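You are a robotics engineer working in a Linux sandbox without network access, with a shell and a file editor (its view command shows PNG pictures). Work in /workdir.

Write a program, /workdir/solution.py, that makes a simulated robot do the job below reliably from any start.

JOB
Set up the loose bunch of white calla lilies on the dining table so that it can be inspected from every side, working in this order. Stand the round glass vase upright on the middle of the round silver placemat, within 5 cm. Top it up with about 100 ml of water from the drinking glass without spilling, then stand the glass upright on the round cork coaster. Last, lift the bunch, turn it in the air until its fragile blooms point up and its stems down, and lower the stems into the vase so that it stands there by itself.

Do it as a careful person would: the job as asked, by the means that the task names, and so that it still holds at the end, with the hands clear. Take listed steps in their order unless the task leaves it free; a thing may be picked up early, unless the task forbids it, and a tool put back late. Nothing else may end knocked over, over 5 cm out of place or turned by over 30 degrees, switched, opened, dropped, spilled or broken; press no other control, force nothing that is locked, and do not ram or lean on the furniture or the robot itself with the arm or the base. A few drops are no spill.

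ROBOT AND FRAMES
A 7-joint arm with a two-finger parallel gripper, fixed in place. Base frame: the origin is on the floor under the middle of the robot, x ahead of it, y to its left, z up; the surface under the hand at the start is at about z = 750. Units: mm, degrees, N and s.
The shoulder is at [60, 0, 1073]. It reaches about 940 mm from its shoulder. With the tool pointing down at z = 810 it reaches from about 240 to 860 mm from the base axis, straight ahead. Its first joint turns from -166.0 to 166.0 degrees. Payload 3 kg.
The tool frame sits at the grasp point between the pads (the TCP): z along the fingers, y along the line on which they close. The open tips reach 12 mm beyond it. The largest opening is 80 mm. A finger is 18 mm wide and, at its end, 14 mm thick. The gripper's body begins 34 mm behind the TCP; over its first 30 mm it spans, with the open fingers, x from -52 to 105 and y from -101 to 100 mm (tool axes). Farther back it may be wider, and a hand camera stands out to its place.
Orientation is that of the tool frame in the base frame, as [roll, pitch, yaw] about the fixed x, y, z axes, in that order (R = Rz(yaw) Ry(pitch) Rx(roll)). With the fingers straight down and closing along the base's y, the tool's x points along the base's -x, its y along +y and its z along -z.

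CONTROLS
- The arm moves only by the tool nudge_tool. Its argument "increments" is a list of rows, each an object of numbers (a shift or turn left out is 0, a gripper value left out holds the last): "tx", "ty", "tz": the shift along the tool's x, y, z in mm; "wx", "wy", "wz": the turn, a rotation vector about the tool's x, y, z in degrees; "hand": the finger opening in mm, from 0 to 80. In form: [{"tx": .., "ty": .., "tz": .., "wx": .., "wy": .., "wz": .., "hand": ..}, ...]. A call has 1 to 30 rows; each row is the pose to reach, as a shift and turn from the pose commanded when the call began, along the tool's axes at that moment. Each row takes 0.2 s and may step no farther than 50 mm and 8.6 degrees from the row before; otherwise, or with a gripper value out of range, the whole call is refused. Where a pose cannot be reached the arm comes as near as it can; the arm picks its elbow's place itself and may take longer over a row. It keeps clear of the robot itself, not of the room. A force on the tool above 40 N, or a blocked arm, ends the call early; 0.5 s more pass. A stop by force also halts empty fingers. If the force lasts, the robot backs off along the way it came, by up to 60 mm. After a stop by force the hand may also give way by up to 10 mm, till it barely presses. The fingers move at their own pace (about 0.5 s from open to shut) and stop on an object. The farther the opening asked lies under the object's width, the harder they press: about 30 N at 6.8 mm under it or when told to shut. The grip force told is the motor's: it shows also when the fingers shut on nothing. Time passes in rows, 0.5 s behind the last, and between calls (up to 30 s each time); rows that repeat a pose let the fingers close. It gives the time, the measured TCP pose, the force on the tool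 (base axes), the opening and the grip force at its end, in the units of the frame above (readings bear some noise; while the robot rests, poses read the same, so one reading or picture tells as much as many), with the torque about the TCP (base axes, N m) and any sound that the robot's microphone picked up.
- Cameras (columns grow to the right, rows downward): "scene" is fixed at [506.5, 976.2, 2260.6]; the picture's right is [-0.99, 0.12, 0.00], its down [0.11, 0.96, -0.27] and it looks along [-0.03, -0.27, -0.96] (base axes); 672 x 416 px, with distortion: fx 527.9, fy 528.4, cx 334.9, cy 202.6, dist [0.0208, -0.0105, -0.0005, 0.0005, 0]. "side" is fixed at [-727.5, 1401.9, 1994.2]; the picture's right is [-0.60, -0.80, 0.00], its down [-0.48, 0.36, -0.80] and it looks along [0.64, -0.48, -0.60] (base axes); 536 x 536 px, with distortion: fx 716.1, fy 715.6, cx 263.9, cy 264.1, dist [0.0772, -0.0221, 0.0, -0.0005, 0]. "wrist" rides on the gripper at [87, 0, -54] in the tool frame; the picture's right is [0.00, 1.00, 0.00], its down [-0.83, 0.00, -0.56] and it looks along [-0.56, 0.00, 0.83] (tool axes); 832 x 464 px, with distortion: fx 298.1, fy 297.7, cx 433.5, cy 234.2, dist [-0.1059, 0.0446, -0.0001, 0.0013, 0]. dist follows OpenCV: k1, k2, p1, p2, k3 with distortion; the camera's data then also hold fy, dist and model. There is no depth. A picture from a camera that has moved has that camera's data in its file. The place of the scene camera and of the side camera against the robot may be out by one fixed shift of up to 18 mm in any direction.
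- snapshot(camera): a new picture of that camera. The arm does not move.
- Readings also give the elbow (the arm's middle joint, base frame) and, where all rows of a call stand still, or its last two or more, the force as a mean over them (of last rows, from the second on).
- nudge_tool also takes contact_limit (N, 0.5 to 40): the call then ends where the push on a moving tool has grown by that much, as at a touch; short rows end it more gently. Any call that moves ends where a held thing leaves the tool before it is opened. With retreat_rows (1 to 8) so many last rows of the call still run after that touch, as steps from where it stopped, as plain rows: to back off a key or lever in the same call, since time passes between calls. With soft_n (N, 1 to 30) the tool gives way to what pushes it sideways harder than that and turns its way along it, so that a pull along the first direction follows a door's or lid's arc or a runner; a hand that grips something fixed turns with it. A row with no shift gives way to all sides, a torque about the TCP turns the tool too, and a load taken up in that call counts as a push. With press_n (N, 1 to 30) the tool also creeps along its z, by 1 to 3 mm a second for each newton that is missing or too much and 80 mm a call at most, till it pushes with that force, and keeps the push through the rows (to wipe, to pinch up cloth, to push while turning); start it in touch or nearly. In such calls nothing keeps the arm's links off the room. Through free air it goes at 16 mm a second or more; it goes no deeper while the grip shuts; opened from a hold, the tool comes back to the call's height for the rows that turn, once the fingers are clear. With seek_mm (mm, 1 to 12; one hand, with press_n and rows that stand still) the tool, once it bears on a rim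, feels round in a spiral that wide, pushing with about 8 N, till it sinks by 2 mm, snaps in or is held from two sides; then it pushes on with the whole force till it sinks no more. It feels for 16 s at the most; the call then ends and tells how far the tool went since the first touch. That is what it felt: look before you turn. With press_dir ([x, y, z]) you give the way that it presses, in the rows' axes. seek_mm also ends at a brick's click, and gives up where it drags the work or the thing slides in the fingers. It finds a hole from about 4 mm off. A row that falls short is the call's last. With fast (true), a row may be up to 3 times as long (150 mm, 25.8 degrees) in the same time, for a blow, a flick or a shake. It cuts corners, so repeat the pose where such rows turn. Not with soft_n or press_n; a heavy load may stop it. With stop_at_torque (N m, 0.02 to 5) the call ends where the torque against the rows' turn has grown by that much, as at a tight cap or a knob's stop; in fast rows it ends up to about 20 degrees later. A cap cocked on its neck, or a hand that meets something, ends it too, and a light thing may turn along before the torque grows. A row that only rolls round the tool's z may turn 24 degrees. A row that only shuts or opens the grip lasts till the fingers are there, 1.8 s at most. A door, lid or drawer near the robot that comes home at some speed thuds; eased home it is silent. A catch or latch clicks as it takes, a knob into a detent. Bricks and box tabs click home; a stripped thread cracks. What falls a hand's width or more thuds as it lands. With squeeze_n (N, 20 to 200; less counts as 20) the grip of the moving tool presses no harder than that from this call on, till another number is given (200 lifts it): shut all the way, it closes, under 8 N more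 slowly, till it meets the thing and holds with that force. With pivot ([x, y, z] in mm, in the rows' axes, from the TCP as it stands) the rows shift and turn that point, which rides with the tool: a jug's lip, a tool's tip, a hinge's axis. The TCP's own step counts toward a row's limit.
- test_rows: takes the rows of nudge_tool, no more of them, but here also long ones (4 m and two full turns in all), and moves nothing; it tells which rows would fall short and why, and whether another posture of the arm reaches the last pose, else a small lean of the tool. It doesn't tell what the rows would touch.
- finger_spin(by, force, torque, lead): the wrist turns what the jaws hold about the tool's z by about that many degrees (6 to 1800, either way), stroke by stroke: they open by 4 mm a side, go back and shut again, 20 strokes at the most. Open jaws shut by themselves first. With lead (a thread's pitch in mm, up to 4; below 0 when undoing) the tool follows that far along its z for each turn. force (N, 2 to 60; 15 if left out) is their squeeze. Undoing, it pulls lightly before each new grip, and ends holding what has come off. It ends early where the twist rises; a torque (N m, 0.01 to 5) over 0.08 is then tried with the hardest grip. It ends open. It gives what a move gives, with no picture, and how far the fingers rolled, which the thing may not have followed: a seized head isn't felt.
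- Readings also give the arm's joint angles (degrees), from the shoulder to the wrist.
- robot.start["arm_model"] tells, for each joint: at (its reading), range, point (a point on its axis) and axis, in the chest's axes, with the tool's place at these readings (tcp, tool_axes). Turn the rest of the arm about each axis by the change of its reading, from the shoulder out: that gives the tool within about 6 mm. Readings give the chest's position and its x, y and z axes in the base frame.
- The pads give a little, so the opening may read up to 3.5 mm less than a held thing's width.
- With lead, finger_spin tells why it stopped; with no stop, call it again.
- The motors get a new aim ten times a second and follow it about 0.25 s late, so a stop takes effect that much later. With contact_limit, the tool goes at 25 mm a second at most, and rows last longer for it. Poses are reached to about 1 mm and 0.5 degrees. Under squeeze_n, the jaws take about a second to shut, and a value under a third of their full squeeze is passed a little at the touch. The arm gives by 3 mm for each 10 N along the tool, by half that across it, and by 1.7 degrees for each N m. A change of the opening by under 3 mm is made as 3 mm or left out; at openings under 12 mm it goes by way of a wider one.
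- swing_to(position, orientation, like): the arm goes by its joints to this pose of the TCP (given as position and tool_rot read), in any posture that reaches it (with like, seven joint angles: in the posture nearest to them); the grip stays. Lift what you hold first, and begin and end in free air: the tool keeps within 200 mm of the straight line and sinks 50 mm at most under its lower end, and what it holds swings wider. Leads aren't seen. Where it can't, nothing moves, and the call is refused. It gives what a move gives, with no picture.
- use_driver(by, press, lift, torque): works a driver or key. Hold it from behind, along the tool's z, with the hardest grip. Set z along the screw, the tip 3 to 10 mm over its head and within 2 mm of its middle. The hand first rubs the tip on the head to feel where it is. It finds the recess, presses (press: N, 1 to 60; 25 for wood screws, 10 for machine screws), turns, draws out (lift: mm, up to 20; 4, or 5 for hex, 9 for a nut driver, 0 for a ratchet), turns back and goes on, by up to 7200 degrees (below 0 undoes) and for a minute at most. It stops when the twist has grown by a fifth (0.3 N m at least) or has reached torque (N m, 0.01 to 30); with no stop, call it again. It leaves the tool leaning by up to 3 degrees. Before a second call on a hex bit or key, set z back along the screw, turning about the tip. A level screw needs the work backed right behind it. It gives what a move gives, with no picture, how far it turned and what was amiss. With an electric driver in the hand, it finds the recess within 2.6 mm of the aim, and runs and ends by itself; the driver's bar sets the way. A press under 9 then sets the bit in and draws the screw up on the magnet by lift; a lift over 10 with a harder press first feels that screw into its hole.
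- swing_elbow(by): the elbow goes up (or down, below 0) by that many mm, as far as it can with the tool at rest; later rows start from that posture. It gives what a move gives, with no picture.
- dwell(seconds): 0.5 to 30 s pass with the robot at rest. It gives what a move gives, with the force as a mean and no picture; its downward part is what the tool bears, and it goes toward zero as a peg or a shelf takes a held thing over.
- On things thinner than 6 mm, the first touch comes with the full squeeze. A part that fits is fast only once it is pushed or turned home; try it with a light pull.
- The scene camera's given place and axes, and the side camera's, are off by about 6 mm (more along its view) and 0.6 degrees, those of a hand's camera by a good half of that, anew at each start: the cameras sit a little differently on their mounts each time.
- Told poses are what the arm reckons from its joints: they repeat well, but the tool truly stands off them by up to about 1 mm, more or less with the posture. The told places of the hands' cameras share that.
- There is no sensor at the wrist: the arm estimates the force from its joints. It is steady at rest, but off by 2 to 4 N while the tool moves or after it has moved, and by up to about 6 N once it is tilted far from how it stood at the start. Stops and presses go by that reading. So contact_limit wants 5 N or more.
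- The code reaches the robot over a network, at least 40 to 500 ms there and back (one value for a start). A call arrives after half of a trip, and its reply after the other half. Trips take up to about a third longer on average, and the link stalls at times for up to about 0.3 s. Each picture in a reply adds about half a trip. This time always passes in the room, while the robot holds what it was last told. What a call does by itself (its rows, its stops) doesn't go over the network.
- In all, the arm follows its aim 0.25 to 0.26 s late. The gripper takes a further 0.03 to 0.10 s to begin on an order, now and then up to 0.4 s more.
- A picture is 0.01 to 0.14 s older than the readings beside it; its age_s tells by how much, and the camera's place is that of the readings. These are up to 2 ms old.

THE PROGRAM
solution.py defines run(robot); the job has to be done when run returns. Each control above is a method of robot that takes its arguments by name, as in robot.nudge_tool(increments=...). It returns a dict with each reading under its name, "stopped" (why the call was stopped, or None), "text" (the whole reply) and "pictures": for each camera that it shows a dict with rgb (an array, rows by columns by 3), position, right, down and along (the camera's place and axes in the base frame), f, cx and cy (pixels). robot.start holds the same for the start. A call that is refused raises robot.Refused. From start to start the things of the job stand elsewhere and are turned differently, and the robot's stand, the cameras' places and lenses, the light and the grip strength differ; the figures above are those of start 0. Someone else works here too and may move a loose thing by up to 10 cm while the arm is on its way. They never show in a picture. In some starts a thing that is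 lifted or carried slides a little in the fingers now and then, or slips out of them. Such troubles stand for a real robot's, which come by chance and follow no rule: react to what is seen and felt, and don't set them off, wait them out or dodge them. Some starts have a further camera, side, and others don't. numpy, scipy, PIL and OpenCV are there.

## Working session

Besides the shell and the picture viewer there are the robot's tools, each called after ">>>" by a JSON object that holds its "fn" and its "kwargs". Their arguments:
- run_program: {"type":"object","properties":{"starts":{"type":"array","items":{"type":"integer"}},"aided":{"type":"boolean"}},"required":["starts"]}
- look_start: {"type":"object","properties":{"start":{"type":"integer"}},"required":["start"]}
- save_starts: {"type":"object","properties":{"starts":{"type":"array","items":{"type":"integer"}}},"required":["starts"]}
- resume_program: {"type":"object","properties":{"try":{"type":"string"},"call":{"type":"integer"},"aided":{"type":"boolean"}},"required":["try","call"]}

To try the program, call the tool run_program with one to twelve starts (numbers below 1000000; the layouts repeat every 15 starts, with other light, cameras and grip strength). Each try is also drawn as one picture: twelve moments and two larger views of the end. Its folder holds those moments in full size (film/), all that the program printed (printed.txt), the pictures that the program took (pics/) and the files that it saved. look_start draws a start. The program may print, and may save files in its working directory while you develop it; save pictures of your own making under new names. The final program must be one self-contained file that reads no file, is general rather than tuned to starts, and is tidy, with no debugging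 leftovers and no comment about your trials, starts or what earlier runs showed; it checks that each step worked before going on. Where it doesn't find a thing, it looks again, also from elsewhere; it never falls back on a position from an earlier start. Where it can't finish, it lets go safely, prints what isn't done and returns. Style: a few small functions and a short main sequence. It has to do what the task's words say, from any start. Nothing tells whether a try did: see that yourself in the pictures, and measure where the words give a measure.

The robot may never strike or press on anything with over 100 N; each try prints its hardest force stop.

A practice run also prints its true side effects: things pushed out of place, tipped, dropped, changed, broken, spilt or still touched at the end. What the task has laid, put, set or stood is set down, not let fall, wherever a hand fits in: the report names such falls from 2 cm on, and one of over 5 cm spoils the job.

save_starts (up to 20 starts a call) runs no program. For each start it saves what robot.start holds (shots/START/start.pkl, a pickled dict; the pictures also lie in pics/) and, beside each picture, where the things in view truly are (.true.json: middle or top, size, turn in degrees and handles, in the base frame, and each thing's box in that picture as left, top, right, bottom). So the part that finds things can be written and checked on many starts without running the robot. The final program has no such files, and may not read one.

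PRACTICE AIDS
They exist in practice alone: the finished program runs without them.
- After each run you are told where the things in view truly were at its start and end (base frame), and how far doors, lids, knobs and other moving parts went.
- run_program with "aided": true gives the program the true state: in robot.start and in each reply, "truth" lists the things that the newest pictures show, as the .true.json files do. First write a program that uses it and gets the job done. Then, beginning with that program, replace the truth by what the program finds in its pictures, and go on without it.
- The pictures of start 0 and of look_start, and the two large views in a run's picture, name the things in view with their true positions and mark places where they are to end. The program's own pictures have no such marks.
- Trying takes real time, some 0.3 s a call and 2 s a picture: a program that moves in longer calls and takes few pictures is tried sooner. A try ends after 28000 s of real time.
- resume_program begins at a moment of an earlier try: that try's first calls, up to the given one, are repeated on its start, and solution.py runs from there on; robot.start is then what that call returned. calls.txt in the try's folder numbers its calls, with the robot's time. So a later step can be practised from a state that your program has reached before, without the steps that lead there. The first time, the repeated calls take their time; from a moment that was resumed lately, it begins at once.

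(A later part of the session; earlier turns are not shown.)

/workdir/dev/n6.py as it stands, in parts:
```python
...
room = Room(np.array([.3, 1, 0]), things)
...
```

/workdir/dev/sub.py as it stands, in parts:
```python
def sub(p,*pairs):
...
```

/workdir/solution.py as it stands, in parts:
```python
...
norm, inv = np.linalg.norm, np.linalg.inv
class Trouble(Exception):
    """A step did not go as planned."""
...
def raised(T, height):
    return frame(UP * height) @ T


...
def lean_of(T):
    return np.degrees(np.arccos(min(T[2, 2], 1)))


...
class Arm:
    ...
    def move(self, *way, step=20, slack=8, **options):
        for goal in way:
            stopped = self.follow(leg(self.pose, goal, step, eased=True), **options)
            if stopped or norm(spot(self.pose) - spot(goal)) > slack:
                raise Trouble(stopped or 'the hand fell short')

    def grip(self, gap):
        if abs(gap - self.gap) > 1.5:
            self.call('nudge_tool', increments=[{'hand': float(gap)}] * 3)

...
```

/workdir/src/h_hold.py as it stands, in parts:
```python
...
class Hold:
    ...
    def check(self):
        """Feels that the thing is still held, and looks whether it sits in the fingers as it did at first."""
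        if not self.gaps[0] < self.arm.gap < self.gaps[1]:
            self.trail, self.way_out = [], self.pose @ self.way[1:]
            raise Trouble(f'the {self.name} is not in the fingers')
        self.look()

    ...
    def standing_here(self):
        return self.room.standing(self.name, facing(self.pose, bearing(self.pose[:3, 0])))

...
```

```bash
cd /workdir; cat src/f_room.py src/g_look.py src/h_hold.py
```

```text
# ---------------------------------------------------------------- free space

def together(*clearances):
    """A little under the least of several clearances, so that each of them counts."""
    return sum(np.maximum(c, 0.) ** -2 for c in clearances) ** -0.5


class Room:
    """Where the things are, and how much room a movement has among them."""

    def __init__(self, ahead, things=(), clutter=()):
        self.ahead, self.things, self.clutter = unit(ahead * [1, 1, 0]), dict(things), list(clutter)
        self.views = {}

    def __getitem__(self, name):
        return self.things[name]

    def but(self, **things):
        """The room with things at other poses, or with None gone."""
        return Room(self.ahead, {**self.things, **things}, self.clutter)

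    def standing(self, name, pose):
        """The pose at the height of what the thing stands on there."""
        under = {'mat': (MAT_RADIUS, MAT_TOP), 'coaster': (COASTER_RADIUS, COASTER_TOP)} if name in OUTLINES else {}
        tops = [top for other, (radius, top) in under.items() if other in self.things and apart(pose, self[other]) < radius]
        return raised(pose, TABLE + max(tops, default=0) - pose[2, 3])

    def free(self, points, radii=0., spare=()):
        """The room round balls at these points, as far as it is known."""
        distances = [to_post(points, MAST, 30, 2000), 360 + (points - SHOULDER) @ self.ahead]
        distances += [to_thing(name, pose, points) for name, pose in self.things.items()
                      if name in OUTLINES and name not in spare and pose is not None]
        if 'bunch' not in self.things:
            distances.append(points[..., 2] - TABLE - 310)
        return np.min(distances, 0) - radii

    def to_clutter(self, points, radii=0.):
        """The least room between balls at these points and the clutter, whose shape is a guess."""
        return (np.min([points[..., 2], *(distance(points) for distance in self.clutter)], 0) - radii).min(-1)

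    def for_arm(self, q):
        """In each posture, the arm's room to things, to the table, to itself and to its joints' ends."""
        balls = arm_balls(q)
        return np.array([self.free(balls, RADII).min(-1), (balls[..., 2] - TABLE - RADII).min(-1),
                         (to_post(balls[..., 9:, :], SHOULDER, 105, 80) - RADII[9:]).min(-1),
                         4 * np.minimum(q - LOWEST, HIGHEST - q).min(-1)])

    def for_hand(self, poses, shape, spare=()):
        points = placed(poses, shape)
        return np.minimum(self.free(points, spare=spare), to_post(points, SHOULDER, 105, 80)).min(-1)

    def in_the_air(self, q):
        poses, shape = tool_pose(q), np.vstack([HAND, *fingers(80)])
        guessed = np.minimum(self.to_clutter(arm_balls(q), RADII), self.to_clutter(placed(poses, shape)))
        over_table = placed(poses, shape)[..., 2].min(-1) - TABLE
        return np.min([*self.for_arm(q), self.for_hand(poses, shape), over_table, np.maximum(guessed, 20)], 0)

    def rate(self, starts, way, spare=(), load=None):
        """For each starting posture, the clearance along a way of the tool (zero if barred), and the posture at its end.

        The hand may come near the things in spare; load is the name of what it holds and its grip on that.
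        Clutter bars no way, but one that comes close to it counts for less.
        """
        path, shape = path_along(way), np.vstack([HAND, *fingers(50)])
        if load:
            name, grip = load
            shape, spare = np.vstack([shape, placed(inv(grip), OUTLINES[name])]), (*spare, name)
        clearances = [self.for_hand(path, shape, spare).min()]
        if clearances[0] < 2.5 or not len(starts):
            return np.zeros(len(starts)), starts
        q, miss = track(starts, path)
        clearances += list((self.but(**{name: None}) if load else self).for_arm(q).min(-1))
        if load:
            balls = placed(grip @ inv(path), arm_balls(q))
            clearances.append((to_thing(name, np.eye(4), balls) - RADII).min((1, 2)))
        guessed = np.minimum(self.to_clutter(arm_balls(q), RADII).min(-1), self.to_clutter(placed(path, shape)).min())
        worth = (miss < 3) * (0.12 + 0.88 / (1 + np.exp(-guessed / 15)))
        return worth * together(*(c * (c >= 2.5) for c in clearances)), q[:, -1]


def route(room, start, goal):
    """Postures by which the arm gets to the goal through free air, the higher the less room there is; or None."""
    def high(q, share):
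        return q + share * np.array([0, -10 - q[1], 0, 90 - q[3], 0, 0, 0])

    needed = min(35, room.in_the_air(np.array([start, goal])).min() - 4)
    shares = (0.3, 0.6, 1)
    for detour in [[], *([high((start + goal) / 2, s)] for s in shares), *([high(start, s), high(goal, s)] for s in shares)]:
        stops = [start, *detour, goal]
        if room.in_the_air(np.vstack([between(a, b, 25) for a, b in zip(stops, stops[1:])])).min() > needed:
            return stops[1:]


def travel(arm, room, options):
    """Takes the arm to the best of the options (clearance, posture, plan) that it can get to; gives the plan."""
    def merit(option):
        return np.log(min(option[0], 40)) - np.abs(option[1] - arm.joints).max() / 900

    for _, q, plan in sorted((option for option in options if option[0] > 0), key=merit, reverse=True)[:30]:
        stops = route(room, arm.joints, q)
        if stops:
            arm.swing(*stops)
            return plan
    raise Trouble('there is no clear way')


def ways_in(room, name, way_out, most=6):
    """The best postures for a grip on a thing: their clearances, the postures at the grip and those above."""
    starts = postures(way_out[0], 3)
    clearances, above = room.rate(starts, way_out, spare=[name])
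    chosen = []
    for k in np.argsort(-clearances):
        if clearances[k] > 0 and len(chosen) < most and all(np.abs(starts[k] - starts[j]).max() > 20 for j in chosen):
            chosen.append(k)
    return clearances[chosen], starts[chosen], above[chosen]


def best_carry(room, starts, start, goal, load):
    """A low way for the load between two poses, wide or a little higher if the straight one has little room.

    Gives for each starting posture the clearance and the posture at the end, then the load's poses.
    """
    halfway = frame((spot(start) + spot(goal)) / 2, turn(turn_of(goal[:3, :3] @ start[:3, :3].T) / 2) @ start[:3, :3])
    aside = np.cross(UP, unit(spot(goal) - spot(start)))
    ways = [[start, goal]] + [[start, frame(aside * by) @ halfway, goal] for by in (-70, 70, -140, 140, -210, 210)]
    best = None
    for way in map(np.array, ways + [[start, raised(start, 28), raised(goal, 28), goal]]):
        clearances, ends = room.rate(starts, way @ load[1], load=load)
        if best is None or clearances.max() > 1.25 * best[0].max():
            best = clearances, ends, way
        if best[0].max() > 10:
            break
    return best


def best_of(options, ample):
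    """Of options (clearance for each posture, plan), tried until one is ample: the best clearances and the best plan."""
    clearances, best = -1, None
    for option, plan in options:
        best = plan if option.max() > np.max(clearances) else best
        clearances = np.maximum(clearances, option)
        if clearances.max() > ample:
            break
    return clearances, best


def facing(pose, az):
    return frame(spot(pose), spin(2, az))


def outward(pose):
    """The pose turned away from the shoulder."""
    return facing(pose, bearing(spot(pose) - SHOULDER))


# ---------------------------------------------------------------- looking

WORTH_SEEING = {'mat': ring(120, 0, 3), 'coaster': ring(0, 0, 2), 'vase': ring(0, 100, 2), 'glass': ring(0, 80, 2),
                'bunch': np.vstack([ring(0, 30, 2), ring(130, 240, 4)])}


def look_down_on(arm, room, targets, earlier=()):
    """Takes a wrist picture of these points from above, from another place than the earlier views."""
    rng = np.random.default_rng(len(earlier) + int(arm.state['time']))
    around = np.r_[bearing(targets.mean(0) - SHOULDER), 0, 0, 100, 0, 90, -40]
    q = np.vstack([arm.joints + rng.normal(size=(30000, 7)) * [25, 25, 10, 25, 25, 30, 50],
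                   around + rng.normal(size=(60000, 7)) * [20, 35, 10, 35, 20, 35, 90]])
    q = q[((q > LOWEST + 10) & (q < HIGHEST - 10)).all(1)]
    eyes = tool_pose(q) @ EYE
    seen = (targets - spot(eyes)[:, None]) @ eyes[:, :3, :3]
    x, y = np.moveaxis(seen[..., :2] / np.maximum(seen[..., 2:], 1), -1, 0)
    unseen = np.maximum(np.abs(x) - 0.9, 0) + np.maximum(np.abs(y + 0.22) - 0.3, 0)
    rays = spot(eyes)[:, None] - targets
    cost = (norm(rays, axis=-1) + 0.5 * norm(rays[..., :2], axis=-1) + 1000 * unseen).mean(1)
    cost += 0.7 * np.abs(q - arm.joints).max(1) + 4 * np.maximum(TABLE + 370 - spot(eyes)[:, 2], 0)
    for view in earlier:
        cost += 3 * np.maximum(170 - apart(eyes, view.pose), 0)
    best = np.argsort(cost)[:500]
    best = best[room.in_the_air(q[best]) > 40]
    if 'bunch' in room.things:
        sights = targets + between(0 * rays[best], rays[best], 12)
        cost[best] += 400 * (to_thing('bunch', room['bunch'], sights).min(0) < 40).mean(1)
    for k in best[np.argsort(cost[best])]:
        stops = route(room, arm.joints, q[k])
        if stops:
            arm.swing(*stops)
            return arm.look()
    raise Trouble('there is no place to look from')


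def guess(arm, room, name):
    """Where to look for a thing: where the scene camera shows it, or else among the other things."""
    if name != 'glass':
        pose, likeness = locate(name, [arm.look('scene')], frame([*SHOULDER[:2], TABLE]), 1000)
        if likeness > 0.35:
            return pose
    others = [spot(pose) for other, pose in room.things.items() if other not in (name, 'bunch')]
    return frame([*np.mean(others or [spot(arm.pose)], 0)[:2], TABLE])


def survey(arm, room, *names):
    """Looks from above, from ever new places, until two views agree on where each of the things stands."""
    views, missing, rng = [], list(names), np.random.default_rng(0)
    expected = {name: room[name] if name in room.things else guess(arm, room, name) for name in names}
    for attempt in range(9):
        if attempt == 3:
            expected = {name: guess(arm, room, name) for name in missing}
        stray = heading(rng.uniform(0, 360)) * 60 * max(attempt - 4, 0)
        targets = np.vstack([placed(expected[name], WORTH_SEEING[name]) for name in missing]) + stray
        views.append(look_down_on(arm, room, targets, views))
        for name in list(missing) if attempt else ():
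            avoid = [room[other] for other in ('vase', 'mat') if other in room.things and name == 'glass']
            reach = 140 if name in room.things and attempt < 3 else 600
            pose, likeness = locate(name, views[-3:], room.standing(name, expected[name]), reach, avoid)
            if likeness > LOOKS[name][2]:
                room.things[name], _ = refine(name, views[-3:], room.standing(name, pose))
                room.views[name] = views[-3:]
                missing.remove(name)
        if not missing:
            return
    raise Trouble(f'the {missing[0]} is not to be seen standing anywhere')


def look_again(arm, room, name):
    """Makes sure that a thing is still there, if it is in view, and refines its place."""
    view = arm.look()
    if np.mean(sample(view.flattened(view.colour(1))[..., 0].copy(), view.flat(placed(room[name], OUTLINES[name]))) > 0) > 0.25:
        pose, likeness = refine(name, [view], room[name], 20)
        if likeness < 0.75 * LOOKS[name][2] or apart(pose, room[name]) > 20 or pose[:3, 0] @ room[name][:3, 0] < 0.985:
            raise Trouble(f'the {name} is no longer where it was')
        room.views[name] = room.views[name][-2:] + [view]
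        room.things[name], _ = refine(name, room.views[name], pose)


def first_survey(arm, room):
    """Finds all things of the job, and the clutter round them."""
    scenes = [(arm.look('scene'), arm.joints)]
    survey(arm, room, 'mat', 'coaster', 'vase', 'glass')
    room.ahead = unit((spot(room['vase']) - SHOULDER) * [1, 1, 0])
    survey(arm, room, 'bunch')
    scenes.append((arm.look('scene'), arm.joints))
    room.clutter = [Clutter(view, q, room.things) for view, q in scenes]


# ---------------------------------------------------------------- holding a thing

# For each thing: the opening to come and go with, the one asked for the grip, the range that shows a hold, how far it
# may slide, the degrees by which the fingers have room to rise when it has swung round in them, and how that is seen.
HOLDS = {'vase': (45, 80, (66, 76), 1, 0, None), 'glass': (80, 0, (61, 73), 18, 9, grip_on_glass),
         'bunch': (26, 0, (7, 22), 6.5, 4, grip_on_bunch)}


class Hold:
    """The hand at a thing. Its way is a list of tool poses in the thing's frame, from the grip outward."""

    def __init__(self, arm, room, name, way):
        self.arm, self.room, self.name, self.way = arm, room, name, way
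        self.open, self.shut, self.gaps, self.slack, self.play, self.find_grip = HOLDS[name]
        self.grip, self.trail, self.way_out, self.view = way[0], [], [], None

    @property
    def pose(self):
        return self.arm.pose @ inv(self.grip)

    def take(self):
        arm, room, name, way = self.arm, self.room, self.name, self.way
        arm.grip(self.open)
        for k in range(len(way) - 1, 0, -1):
            arm.move(room[name] @ way[k], step=20 if k > 2 else 8)
            self.way_out = room[name] @ way[k:]
            look_again(arm, room, name)
        arm.move(room[name] @ way[1])
        arm.move(room[name] @ way[0], step=4, contact_limit=12)
        arm.grip(self.shut)
        self.trail = [room[name]]
        self.check()

    def check(self):
        """Feels that the thing is still held, and looks whether it sits in the fingers as it did at first."""
        if not self.gaps[0] < self.arm.gap < self.gaps[1]:
            self.trail, self.way_out = [], self.pose @ self.way[1:]
            raise Trouble(f'the {self.name} is not in the fingers')
        self.look()

    def look(self):
        if self.find_grip:
            self.view = self.arm.look()
            self.grip = self.find_grip(self.view, self.arm.pose, self.grip)

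    def tool_for(self, pose):
        """The tool's pose that has the thing there, as upright as the hand has room for.

        A leaning bunch is centred at the rim when over the vase, at its foot when near the table, and else at the fingers.
        """
        swing = turn_of(self.way[0][:3, :3] @ self.grip[:3, :3].T)
        rises = self.grip[2, 2] > self.way[0][2, 2]
        lean = swing * max(0, 1 - (self.play if rises else 25) / (norm(swing) + 1e-9))
        vase, angle, centred = self.room['vase'], np.radians(norm(lean)), 0
        if self.name == 'bunch':
            height = pose[2, 3] - vase[2, 3]
            centred = max(VASE_TOP - height if apart(pose, vase) < VASE_RIM else min(height - 20, self.grip[2, 3]), 0)
        return pose @ frame(UP * (centred + 35 * np.sin(angle)), turn(lean)) @ frame(-UP * centred / np.cos(angle)) @ self.grip

    def bring(self, pose):
        goal = self.tool_for(pose)
        going_down = {'contact_limit': 15} if goal[2, 3] < self.arm.pose[2, 3] - 12 else {}
        self.arm.move(goal, step=8, **going_down)
        self.check()

    def carry(self, *goals, leg_length=50):
        """Takes the thing through these poses in short legs, as long as it sits well in the fingers."""
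        for goal in goals:
            for pose in leg(self.trail[-1], goal, leg_length):
                self.trail.append(pose)
                self.bring(pose)
                if norm(spot(self.grip) - spot(self.way[0])) > self.slack or lean_of(self.tool_for(pose) @ inv(self.grip)) > 14:
                    raise Trouble(f'the {self.name} has slipped in the fingers')

    def go_back(self):
        """Takes the thing back the way it came, to above where it stood."""
        while len(self.trail) > 2:
            self.trail.pop()
            self.bring(self.trail[-1])

    def put_down(self, goal):
        """Lowers the thing until it stands."""
        for pose in leg(raised(goal, self.pose[2, 3] - goal[2, 3]), goal, 36)[:-1]:
            self.trail.append(pose)
            self.bring(pose)
        self.trail.append(goal)
        above = self.tool_for(goal)
        down = raised(above, goal[2, 3] - (above @ inv(self.grip))[2, 3] - 2)
        self.arm.follow(path_along([self.arm.pose, above, down], 2)[1:], contact_limit=12)
        if self.arm.pose[2, 3] > above[2, 3] + 4:
            self.arm.follow(leg(self.arm.pose, down, 1.5), contact_limit=12)
        if self.arm.pose[2, 3] > above[2, 3] + 18:
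            raise Trouble(f'something is in the way of the {self.name}')
        for _ in range(4):
            if self.name == 'bunch' and apart(goal, self.room['vase']) > VASE_RIM and lean_of(self.pose) > 5:
                self.stand_up(goal)
        self.room.things[self.name], self.trail, self.way_out = goal, [], goal @ self.way[1:]

    def stand_up(self, goal):
        """Presses the foot of a leaning thing on the table and draws its top over it, then takes it anew and sets it on the goal."""
        for _ in range(6):
            tool, pose = self.arm.pose, self.pose
            if lean_of(pose) < 3 or apart(pose, goal) > 90:
                break
            axis = unit(np.cross(pose[:3, 2], UP))
            edge = spot(pose) + 25 * np.cross(pose[:3, 2], axis)
            drawn = edge + turn(min(lean_of(pose), 12) * axis) @ (spot(tool) - edge)
            self.arm.follow(leg(tool, frame(drawn, (goal @ self.way[0])[:3, :3]), 2), press_n=15, press_dir=(-tool[2, :3]).tolist())
            self.look()
        self.arm.move(raised(self.arm.pose, 1))
        self.look()
        if lean_of(self.pose) < 5:
            self.arm.grip(17)
            self.look()
            self.arm.move(self.standing_here() @ self.way[0], step=4, contact_limit=12)
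            self.arm.grip(self.shut)
            self.grip = self.way[0]
        self.check()
        shifted = goal @ inv(self.standing_here()) @ self.arm.pose
        self.arm.move(raised(self.arm.pose, 12), raised(shifted, 12), step=8)
        self.arm.follow(leg(self.arm.pose, shifted, 2), contact_limit=12)
        self.check()

    def standing_here(self):
        return self.room.standing(self.name, facing(self.pose, bearing(self.pose[:3, 0])))

    def let_go(self):
        """Opens the fingers and withdraws. What they still hold is first put back, or else down right where it is."""
        with suppress(Trouble):
            self.go_back()
        with suppress(Trouble):
            if self.trail:
                self.put_down(self.trail[0] if len(self.trail) < 3 else self.standing_here())
        self.arm.grip(self.open)
        self.arm.move(*self.way_out, step=10, slack=60)


@contextmanager
def holding(arm, room, name, options):
    """Takes a thing by the best of the options (clearance, posture, (pose, way)), and lets go of it whatever happens."""
    room.things[name], way = travel(arm, room, options)
    hold = Hold(arm, room, name, way)
    try:
        hold.take()
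        yield hold
    finally:
        hold.let_go()
```

```bash
cd /workdir; cat src/i_steps.py src/j_run.py src/z_log.py
```

```text
# ---------------------------------------------------------------- the vase

VASE_CARRY = 18


def vase_goal(room):
    """Near the middle of the mat: a little away from the clutter, and from the bunch or else from the limit of the reach."""
    places = frame(spot(room['mat']) + ring(33, MAT_TOP))
    merit = -apart(places, frame(SHOULDER)) if apart(room['mat'], frame(SHOULDER)) > 790 else apart(places, room['bunch'])
    return outward(places[np.argmax(1.7 * merit + room.to_clutter(spot(places)[:, None] + 150 * UP))])


def carry_to_mat(room, starts, vase, grip):
    return best_carry(room, starts, raised(vase, VASE_CARRY), raised(vase_goal(room), VASE_CARRY - MAT_TOP), ('vase', grip))


def plan_vase(room):
    """Ways to take the vase from inside, with the fingers as steep as the reach allows, and to carry it to the mat."""
    vase, options = outward(room['vase']), []
    for dip, rolls in ((90, range(0, 360, 30)), (84, (0, 180)), (77, (0, 180)), (68, (0, 180))):
        for roll in rolls:
            way = frame([[0, 0, 0], [0, 0, 35], [-15, 0, 90], [-50, 0, 170]]) @ frame(UP * (VASE_TOP - 4), tool_axes(0, dip, roll))
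            coming, at_grip, above = ways_in(room, 'vase', vase @ way, most=12)
            if len(coming):
                going, there, _ = carry_to_mat(room, at_grip, vase, way[0])
                leaving, _ = room.rate(there, vase_goal(room) @ way, spare=['vase'])
                options += [(c, q, (vase, way)) for c, q in zip(together(coming, going, leaving), above)]
        if any(option[0] > 8 for option in options):
            break
    return options


def stand_vase_on_mat(arm, room, water):
    with holding(arm, room, 'vase', plan_vase(room)) as hold:
        hold.carry(*carry_to_mat(room, arm.joints[None], room['vase'], hold.grip)[2])
        hold.put_down(vase_goal(room))


# ---------------------------------------------------------------- the glass

GLASS_WAY = frame([[-5, 0, 56], [-60, 0, 67], [-80, 0, 131], [-80, 0, 276]], tool_axes(0, 12))
GLASS_LOAD, GLASS_CARRY = ('glass', GLASS_WAY[0]), 28
LIP = np.array([GLASS_RADIUS, 0, GLASS_TOP])


class Water:
    """The ml that were in the glass at first, and those that have gone into the vase."""
    at_first, poured = None, 0.

    @property
    def enough(self):
        return self.poured > 0.87 * POUR_ML


def pouring(vase, tilt, swerve=0):
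    """The glass's pose at a tilt toward the vase's x axis.

    From 24 degrees on its lip is over the mouth, and it goes round the vase by swerve degrees.
    """
    lip = [-18 - 3.5 * max(24 - tilt, 0), 0, VASE_TOP + 13 + 36 / np.tan(np.radians(max(tilt, 24)))]
    return facing(vase, bearing(vase[:3, 0]) + swerve * np.clip((tilt - 24) / 55, 0, 1)) @ frame(lip, spin(1, tilt)) @ frame(-LIP)


def pours(room, starts, glass):
    """Ways to bring the glass low to the side of the vase and to pour away from the hand."""
    for az in bearing(glass[:3, 0]) + np.array(sorted(range(-120, 121, 15), key=abs)):
        vase = facing(room['vase'], az)
        beside = raised(pouring(vase, 0), vase[2, 3] + GLASS_CARRY - pouring(vase, 0)[2, 3])
        going, there, carry = best_carry(room, starts, raised(glass, GLASS_CARRY), beside, GLASS_LOAD)
        for swerve in (0, -40, 40) if going.any() else (0,):
            tilts = [beside] + [pouring(vase, tilt, swerve) for tilt in (0, 24, 45, 65, 85)]
            tilting, _ = room.rate(there, tilts @ GLASS_WAY[0], spare=['vase'], load=GLASS_LOAD)
            yield together(going, tilting), ([*carry, pouring(vase, 0)], az, swerve)
            if tilting.max() > 12:
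                break


def set_downs(room, starts, glass):
    """Ways to bring the glass to the coaster and to withdraw from it there."""
    for az in bearing(glass[:3, 0]) + np.array(sorted(range(-135, 136, 15), key=abs)):
        goal = raised(facing(room['coaster'], az), COASTER_TOP)
        going, there, carry = best_carry(room, starts, raised(glass, GLASS_CARRY), raised(goal, GLASS_CARRY - 4), GLASS_LOAD)
        leaving, _ = room.but(glass=goal).rate(there, goal @ GLASS_WAY, spare=['glass'])
        yield together(going, leaving), (carry, goal)


def plan_glass(room, water):
    """Ways to take the glass from the side from which the rest can be done."""
    grips = [(glass, *ways_in(room, 'glass', glass @ GLASS_WAY)) for glass in facing(room['glass'], np.arange(0, 360, 15))]
    options = []
    for glass, coming, at_grip, above in sorted(grips, key=lambda grip: -max(grip[1], default=0))[:8]:
        if len(coming):
            errands = [set_downs] if water.enough else [pours, set_downs]
            clearances = together(coming, *(best_of(errand(room, at_grip, glass), 12)[0] for errand in errands))
            options += [(c, q, (glass, GLASS_WAY)) for c, q in zip(clearances, above)]
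    return options


def measure_water(hold):
    """The ml in the glass, looked at from several heights above where it stood."""
    levels = []
    for height in (GLASS_CARRY, GLASS_CARRY - 8, GLASS_CARRY + 10, GLASS_CARRY):
        hold.bring(raised(hold.trail[0], height))
        level = water_level(hold.view, hold.pose)
        agreeing = [other for other in levels if level is not None and abs(other - level) < 3]
        if agreeing:
            return water_up_to(np.mean(agreeing + [level]))
        levels += [] if level is None else [level]


def pour(hold, vase, swerve, now_ml, keep_ml):
    """Tilts the glass over the vase, in stages with a look between them, until keep_ml are left; then rights it."""
    def tilt_through(tilts, pause=0):
        path = path_along([hold.arm.pose] + [pouring(vase, tilt, swerve) @ hold.grip for tilt in tilts], 7)
        stopped = hold.arm.follow([*path[1:], *[path[-1]] * pause])
        hold.check()
        if stopped:
            raise Trouble(stopped)

    first, last = tilt_that_keeps(now_ml) - 8, tilt_that_keeps(keep_ml)
    try:
        tilt_through(np.linspace(0, 24, 16))
        tilt_through(np.linspace(24, first, 20))
        tilt_through(np.linspace(first, last - 5, 22))
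        tilt_through(np.linspace(last - 5, last, 7), pause=12)
        tilt_through([last], pause=8)
    finally:
        if hold.trail:
            tilt_through(np.linspace(lean_of(hold.pose), 0, 8))


def top_up_vase(hold, water):
    arm, room = hold.arm, hold.room
    hold.carry(raised(room['glass'], GLASS_CARRY))
    for _ in range(3):
        now_ml = measure_water(hold)
        if now_ml is not None:
            water.at_first = water.at_first or now_ml
            water.poured = water.at_first - now_ml
        if water.enough:
            return
        clearance, (carry, az, swerve) = best_of(pours(room, arm.joints[None], room['glass']), 12)
        if now_ml is None or clearance == 0:
            raise Trouble('the water is not to be seen' if now_ml is None else 'there is no room to pour')
        hold.carry(*carry[1:])
        look_again(arm, room, 'vase')
        pour(hold, facing(room['vase'], az), swerve, now_ml, water.at_first - POUR_ML)
        water.poured = POUR_ML
        hold.go_back()


def pour_and_put_glass_away(arm, room, water):
    arm.grip(80)
    with holding(arm, room, 'glass', plan_glass(room, water)) as hold:
        if not water.enough:
            top_up_vase(hold, water)
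        clearance, (carry, goal) = best_of(set_downs(room, arm.joints[None], room['glass']), 12)
        if clearance == 0:
            raise Trouble('there is no room to put the glass down')
        hold.carry(*carry)
        hold.put_down(goal)


# ---------------------------------------------------------------- the bunch

OVER_THE_RIM = VASE_TOP + 28
# The bunch can be held, above the height of the vase's rim, by the bare part of either of two outer stems.
# For each grip, in the bunch's axes: the room between hand and blooms; the hand's side, dip and roll; the TCP;
# and the way out from under the blooms, as shifts and turns.
UNDER_THE_BLOOMS = [[28, 12, -5, -2, -4, -7], [74, 16, -8, -2, -10, -13], [135, 5, -2, 1, -17, -17], [210, 4, 48, 0, -17, -25]]
STEM_GRIPS = [
    (12, [18, -14, 21], [47, 39.5, 122], UNDER_THE_BLOOMS),
    (6, [15, -14, 23], [47, 39.5, 122], UNDER_THE_BLOOMS),
    (3, [12, -14, 25], [47, 39.5, 122], UNDER_THE_BLOOMS),
    (12, [75, -14, 20], [-14.5, 52, 122], [[0, 25, 1, 3, 1, 6], [-9, 52, 6, 3, 2, 22], [-38, 87, 7, 9, 2, 38], [-55, 156, 30, 13, 3, 45]]),
    (12, [88, -3, -165], [-15.5, 52, 123], [[-3, 38, 4, 4, -2, 4], [-18, 68, 4, 14, -6, 12], [-30, 92, 4, 20, -14, 21], [-33, 156, 20, 30, -16, 28]]),
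    (5, [26, -3, -163], [47, 40.5, 123], [[25, 10, -3, 3, -12, -5], [57, 23, -3, 5, -19, -3], [100, 28, -2, 9, -26, 2], [165, 47, 25, 8, -24, 3]]),
    (4, [44, -6, -179], [46, 42, 122], [[25, 27, 2, 6, -5, 4], [50, 49, 3, 13, -13, 2], [85, 50, 5, 14, -19, 3], [152, 52, 39, 16, -20, 3]]),
    (4, [127, -6, 171], [-17.5, 49, 123], [[-25, 38, 10, 4, -1, -2], [-40, 70, 11, 7, -2, -2], [-40, 94, 14, 13, -7, -2], [-57, 154, 46, 14, -11, -4]])]


def stem_way(angles, tcp, steps):
    axes = tool_axes(angles[0] + 180, *angles[1:])
    way = [frame(np.add(tcp, step[:3]), turn(step[3:]) @ axes) for step in [[0] * 6] + steps]
    return np.array(way + [raised(way[-1], 200)])


def seatings(room, starts, way):
    """Ways to bring the bunch into the vase, the better the less it is turned, and to withdraw from it there."""
    bunch = room['bunch']
    for yaw in range(-180, 180, 5):
        goal = raised(facing(room['vase'], bearing(bunch[:3, 0]) + yaw), VASE_FLOOR)
        carry = [bunch, raised(bunch, OVER_THE_RIM), raised(goal, OVER_THE_RIM - VASE_FLOOR), goal]
        going, there = room.rate(starts, carry @ way[0], spare=['vase'], load=('bunch', way[0]))
        leaving = room.but(bunch=goal).rate(there, goal @ way, spare=['bunch'])[0] if going.any() else going
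        yield together(going, leaving) * (1 - abs(yaw) / 400), carry


def plan_bunch(room):
    """Ways to take the bunch by a stem from which it can be seated."""
    options = []
    for at_blooms, *grip in STEM_GRIPS:
        way = stem_way(*grip)
        coming, at_grip, above = ways_in(room, 'bunch', room['bunch'] @ way)
        if len(coming):
            clearances = 2 * together(at_blooms, coming, best_of(seatings(room, at_grip, way), 20)[0])
            options += [(c, q, (room['bunch'], way)) for c, q in zip(clearances, above)]
        if any(option[0] > 7 for option in options):
            break
    return options


def set_bunch_in_vase(arm, room, water):
    with holding(arm, room, 'bunch', plan_bunch(room)) as hold:
        clearance, (bunch, lifted, over_vase, goal) = best_of(seatings(room, arm.joints[None], hold.way), 20)
        if clearance == 0:
            raise Trouble('there is no room to seat the bunch')
        hold.carry(raised(bunch, 20), lifted, over_vase, leg_length=110)
        hold.put_down(goal)


# ---------------------------------------------------------------- the job

def bunch_in_vase(room):
    return apart(room['bunch'], room['vase']) < 55


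def take_stock(arm, room):
    """Finds out where everything stands now. The blooms hide the vase once the bunch is in it."""
    if not room.clutter:
        first_survey(arm, room)
    elif bunch_in_vase(room) and stands_in_vase(arm, room):
        survey(arm, room, 'mat', 'coaster', 'glass')
    else:
        survey(arm, room, 'mat', 'coaster', 'vase', 'glass')
        survey(arm, room, 'bunch')


def stands_in_vase(arm, room):
    """Whether the bunch is seen standing where it was seated, upright or leaning on the rim."""
    views = []
    for _ in range(2):
        views.append(look_down_on(arm, room, placed(room['bunch'], WORTH_SEEING['bunch']), views))
    rough, _ = best_fit(lambda changes: sum(like_bunch(view, moved(room['bunch'], changes), 0) for view in views),
                        [0] * 5, [0, 0, 20, 28, 28], [10, 10, 20, 7, 7], 0)
    room.things['bunch'], likeness = refine('bunch', views, moved(room['bunch'], rough[None])[0], step=[20, 20, 16, 16, 16])
    return likeness > 0.35 and bunch_in_vase(room)


def still_to_do(room, water):
    """The parts of the job that are not done, in order, each with the step that does it."""
    known = len(room.things) == len(LOOKS)
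    seated = known and bunch_in_vase(room)
    parts = [('stand the vase on the mat', stand_vase_on_mat, known and apart(room['vase'], room['mat']) < (50 if seated else 45)),
             ('top up the vase', pour_and_put_glass_away, water.enough),
             ('stand the glass on the coaster', pour_and_put_glass_away, known and apart(room['glass'], room['coaster']) < 14),
             ('stand the bunch in the vase', set_bunch_in_vase, seated)]
    return {part: step for part, step, done in parts if not done}


def run(robot):
    warnings.simplefilter('ignore')
    arm, water = Arm(robot), Water()
    room = Room(spot(arm.pose) - SHOULDER)
    arm.look()
    for _ in range(12):
        try:
            take_stock(arm, room)
            steps = list(still_to_do(room, water).values())
            if not steps:
                print(f'Done; {water.poured:.0f} ml went into the vase.')
                return
            steps[0](arm, room, water)
        except Trouble as trouble:
            print(f'Trying again: {trouble}.')
    print('Not done:', ', '.join(still_to_do(room, water)) or 'the last check')


import pickle, time, traceback
NAMES = {'mat': 'round placemat', 'coaster': 'cork coaster', 'vase': 'glass vase', 'glass': 'drinking glass', 'bunch': 'calla lily bunch'}
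LOG, TRUTH, TAG, TRACE, CALLS = [], {}, [''], [], [0]
np.set_printoptions(suppress=True)
def note_truth(truth):
    for t in truth or ():
        for k, n in NAMES.items():
            if t['name'] == n and 'centre' in t: TRUTH[k] = t
def true_pose(name):
    t = TRUTH[name]; T = frame(np.r_[t['centre'][:2], TABLE], spin(2, t['yaw']))
    return T @ frame([13, -1, 0]) if name == 'bunch' else T
def tr(*a): TRACE.append(' '.join(map(str, a)))
class Spy:
    def __init__(self, robot):
        self.r, self.start, self.Refused, self.last = robot, robot.start, robot.Refused, robot.start
        note_truth(robot.start.get('truth'))
    def __getattr__(self, name):
        def call(**kw):
            CALLS[0] += 1; reply = getattr(self.r, name)(**kw); old = dict(TRUTH); note_truth(reply.get('truth'))
            if name == 'snapshot':
                LOG.append(dict(camera=kw['camera'], tag=TAG[0], truth=dict(TRUTH), q=self.last['joint angles'], p=self.last['position'], rot=self.last['tool_rot'], gap=self.last['finger_gap'], time=self.last['time']))
            else:
                self.last = reply
                if reply['stopped']:
                    tr('STOP', TAG[0], reply['time'], reply['stopped'][:90], np.round(reply['position']), reply['force'])
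                    if 'as much as was asked' not in reply['stopped']: print(TRACE[-1])
                if name == 'swing_to' and np.abs(np.subtract(reply['joint angles'], kw['like'])).max() > 6: tr('swing off', np.subtract(reply['joint angles'], kw['like']).round())
            for k in old:
                d = np.subtract(TRUTH[k]['centre'], old[k]['centre'])
                if k != TAG[0] and norm(d) > 3:
                    tr('MOVED', k, d, 'in', TAG[0], 't', self.last['time'], 'tcp', np.round(self.last['position']), 'from', old[k]['centre'], 'yaw', old[k]['yaw'], TRUTH[k]['yaw'], 'pic', len(LOG)); print(TRACE[-1])
            return reply
        return call
def _err(room, n):
    if n not in TRUTH: return '%s %s' % (n[:2], spot(room[n]).round())
    d = spot(room[n]) - spot(true_pose(n))
    return '%s %.0f,%.0f' % (n[:2], d[0], d[1]) + (' %.0f°' % turn_of(room[n][:3, :3] @ true_pose(n)[:3, :3].T)[2] if n == 'bunch' else '')
def _wrap(name, after, owner=None):
    f = getattr(owner, name) if owner else globals()[name]
    def g(*a, **k):
        t = time.process_time(); r = f(*a, **k); after(r, time.process_time() - t, *a); return r
    setattr(owner, name, g) if owner else globals().__setitem__(name, g)
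_wrap('survey', lambda r, t, arm, room, *names: tr('survey t', arm.state['time'], 'pic', len(LOG), *[_err(room, n) for n in names], 'cpu %.0f' % t))
_wrap('locate', lambda r, t, name, views, *a: tr('   locate', name, len(views), spot(r[0]).round(), '%.2f' % r[1]))
_wrap('refine', lambda r, t, name, views, *a: len(views) == 1 and tr('   refine', name, spot(r[0]).round(), '%.2f' % r[1]))
_wrap('look_again', lambda r, t, arm, room, n: tr('  again pic', len(LOG), _err(room, n)))
_wrap('measure_water', lambda r, t, hold: (tr('water', r), WATER.append(r and round(r))))
_wrap('water_level', lambda r, t, *a: tr('   level', r, 'pic', len(LOG)))
_wrap('stands_in_vase', lambda r, t, arm, room: tr('in vase', r, spot(room['bunch']).round(), 'lean %.0f' % np.degrees(np.arccos(room['bunch'][2, 2]))))
_wrap('best_of', lambda r, t, *a: len(r[0]) == 1 and tr('  best_of %.1f cpu %.0f' % (r[0][0], t)))
_wrap('travel', lambda r, t, arm, room, options: tr('travel t', arm.state['time'], 'best %.1f' % max(o[0] for o in options), 'az %.0f' % bearing(r[0][:3, 0]), 'grip', spot(r[1][0]).round(), arm.joints.round()))
_wrap('put_down', lambda r, t, h, goal: tr(h.name, 'put_down t', h.arm.state['time'], 'az %.0f' % bearing(goal[:3, 0]), 'off', (spot(h.arm.pose) - spot(goal @ h.grip)).round(1), h.arm.state['force']), Hold)
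WATER, SLIP = [], {}
def _fingers(r, t, h):
    pose, g, name = h.pose, h.grip, h.name; T = TRUTH.get(name); sw = turn_of((inv(g) @ h.way[0])[:3, :3])
    SLIP[name] = '%.0fmm %.0f°' % (norm(spot(g) - spot(h.way[0])), norm(sw))
    tr('   held', name, 't %.0f' % h.arm.state['time'], 'call', CALLS[0], 'pic', len(LOG), spot(g).round(1), 'swing', sw.round(1), 'tilt %.1f' % np.degrees(np.arccos(min(pose[2, 2], 1))), 'low %.0f' % (pose[2, 3] - TABLE), 'N', h.arm.state['grip_force'],
       *(['| true', T['tilt'], T['foot_top_z'][0] - 750, 'err', (placed(pose, np.array([[0, 0, 55] if name != 'bunch' else [-13, 1, 153]]))[0] - T['centre']).round()] if T and name != 'vase' else []))
_wrap('check', _fingers, Hold)
_holding = holding
def holding(arm, room, name, options):
    TAG[0] = name; return _holding(arm, room, name, options)
_run = run
def run(robot):
    try:
        _run(Spy(robot)); print('water', WATER, 'slip', SLIP, 'pics', len(LOG))
    finally:
        pickle.dump(LOG, open('log.pkl', 'wb')); open('trace.txt', 'w').write('\n'.join(TRACE) + '\n')
```

```bash
cd /workdir; cp -r src src_ctx9; cat > /tmp/e1.py <<'EOF'
exec(open('/workdir/dev/sub.py').read())
sub('h_hold.py',
('''        """Presses the foot of a leaning thing on the table and draws its top over it, then takes it anew and sets it on the goal."""''',
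 '''        """Presses the foot of a leaning thing on the table, draws its top over it, and sets it on the goal again."""'''),
('''press_dir=(-tool[2, :3]).tolist())
            self.look()
        self.arm.move(raised(self.arm.pose, 1))
        self.look()
        if lean_of(self.pose) < 5:
            self.arm.grip(17)
            self.look()
            self.arm.move(self.standing_here() @ self.way[0], step=4, contact_limit=12)
            self.arm.grip(self.shut)
            self.grip = self.way[0]
        self.check()
''','''press_dir=(-tool[2, :3]).tolist())
            self.check()
'''),
('''        self.trail = [room[name]]
        self.check()
''','''        self.trail, self.way_out = [room[name]], None
        self.check()
'''),
('''            self.trail, self.way_out = [], self.pose @ self.way[1:]
            raise Trouble(f'the {self.name} is not in the fingers')
        self.look()

    def look(self):
        if self.find_grip:''','''            self.trail = []
            raise Trouble(f'the {self.name} is not in the fingers')
        if self.find_grip:'''),
('''        self.arm.grip(self.open)
        self.arm.move(*self.way_out, step=10, slack=60)''','''        self.arm.grip(self.open)
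        if self.way_out is None:
            self.way_out = self.arm.pose @ inv(self.way[0]) @ self.way[1:]
        self.arm.move(*self.way_out, step=10, slack=60)'''),
)
EOF
python3 /tmp/e1.py; cat build.sh; sh build.sh src/z_log.py; python3 -c "import ast;ast.parse(open('solution.py').read())"; diff src_ctx9/h_hold.py src/h_hold.py
```

```text
cd /workdir; cat src/[a-y]_*.py "$@" > solution.py
33c33
<         self.trail = [room[name]]
---
>         self.trail, self.way_out = [room[name]], None
39c39
<             self.trail, self.way_out = [], self.pose @ self.way[1:]
---
>             self.trail = []
41,43d40
<         self.look()
< 
<     def look(self):
102c99
<         """Presses the foot of a leaning thing on the table and draws its top over it, then takes it anew and sets it on the goal."""
---
>         """Presses the foot of a leaning thing on the table, draws its top over it, and sets it on the goal again."""
111,120c108
<             self.look()
<         self.arm.move(raised(self.arm.pose, 1))
<         self.look()
<         if lean_of(self.pose) < 5:
<             self.arm.grip(17)
<             self.look()
<             self.arm.move(self.standing_here() @ self.way[0], step=4, contact_limit=12)
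<             self.arm.grip(self.shut)
<             self.grip = self.way[0]
<         self.check()
---
>             self.check()
136a125,126
>         if self.way_out is None:
>             self.way_out = self.arm.pose @ inv(self.way[0]) @ self.way[1:]
```

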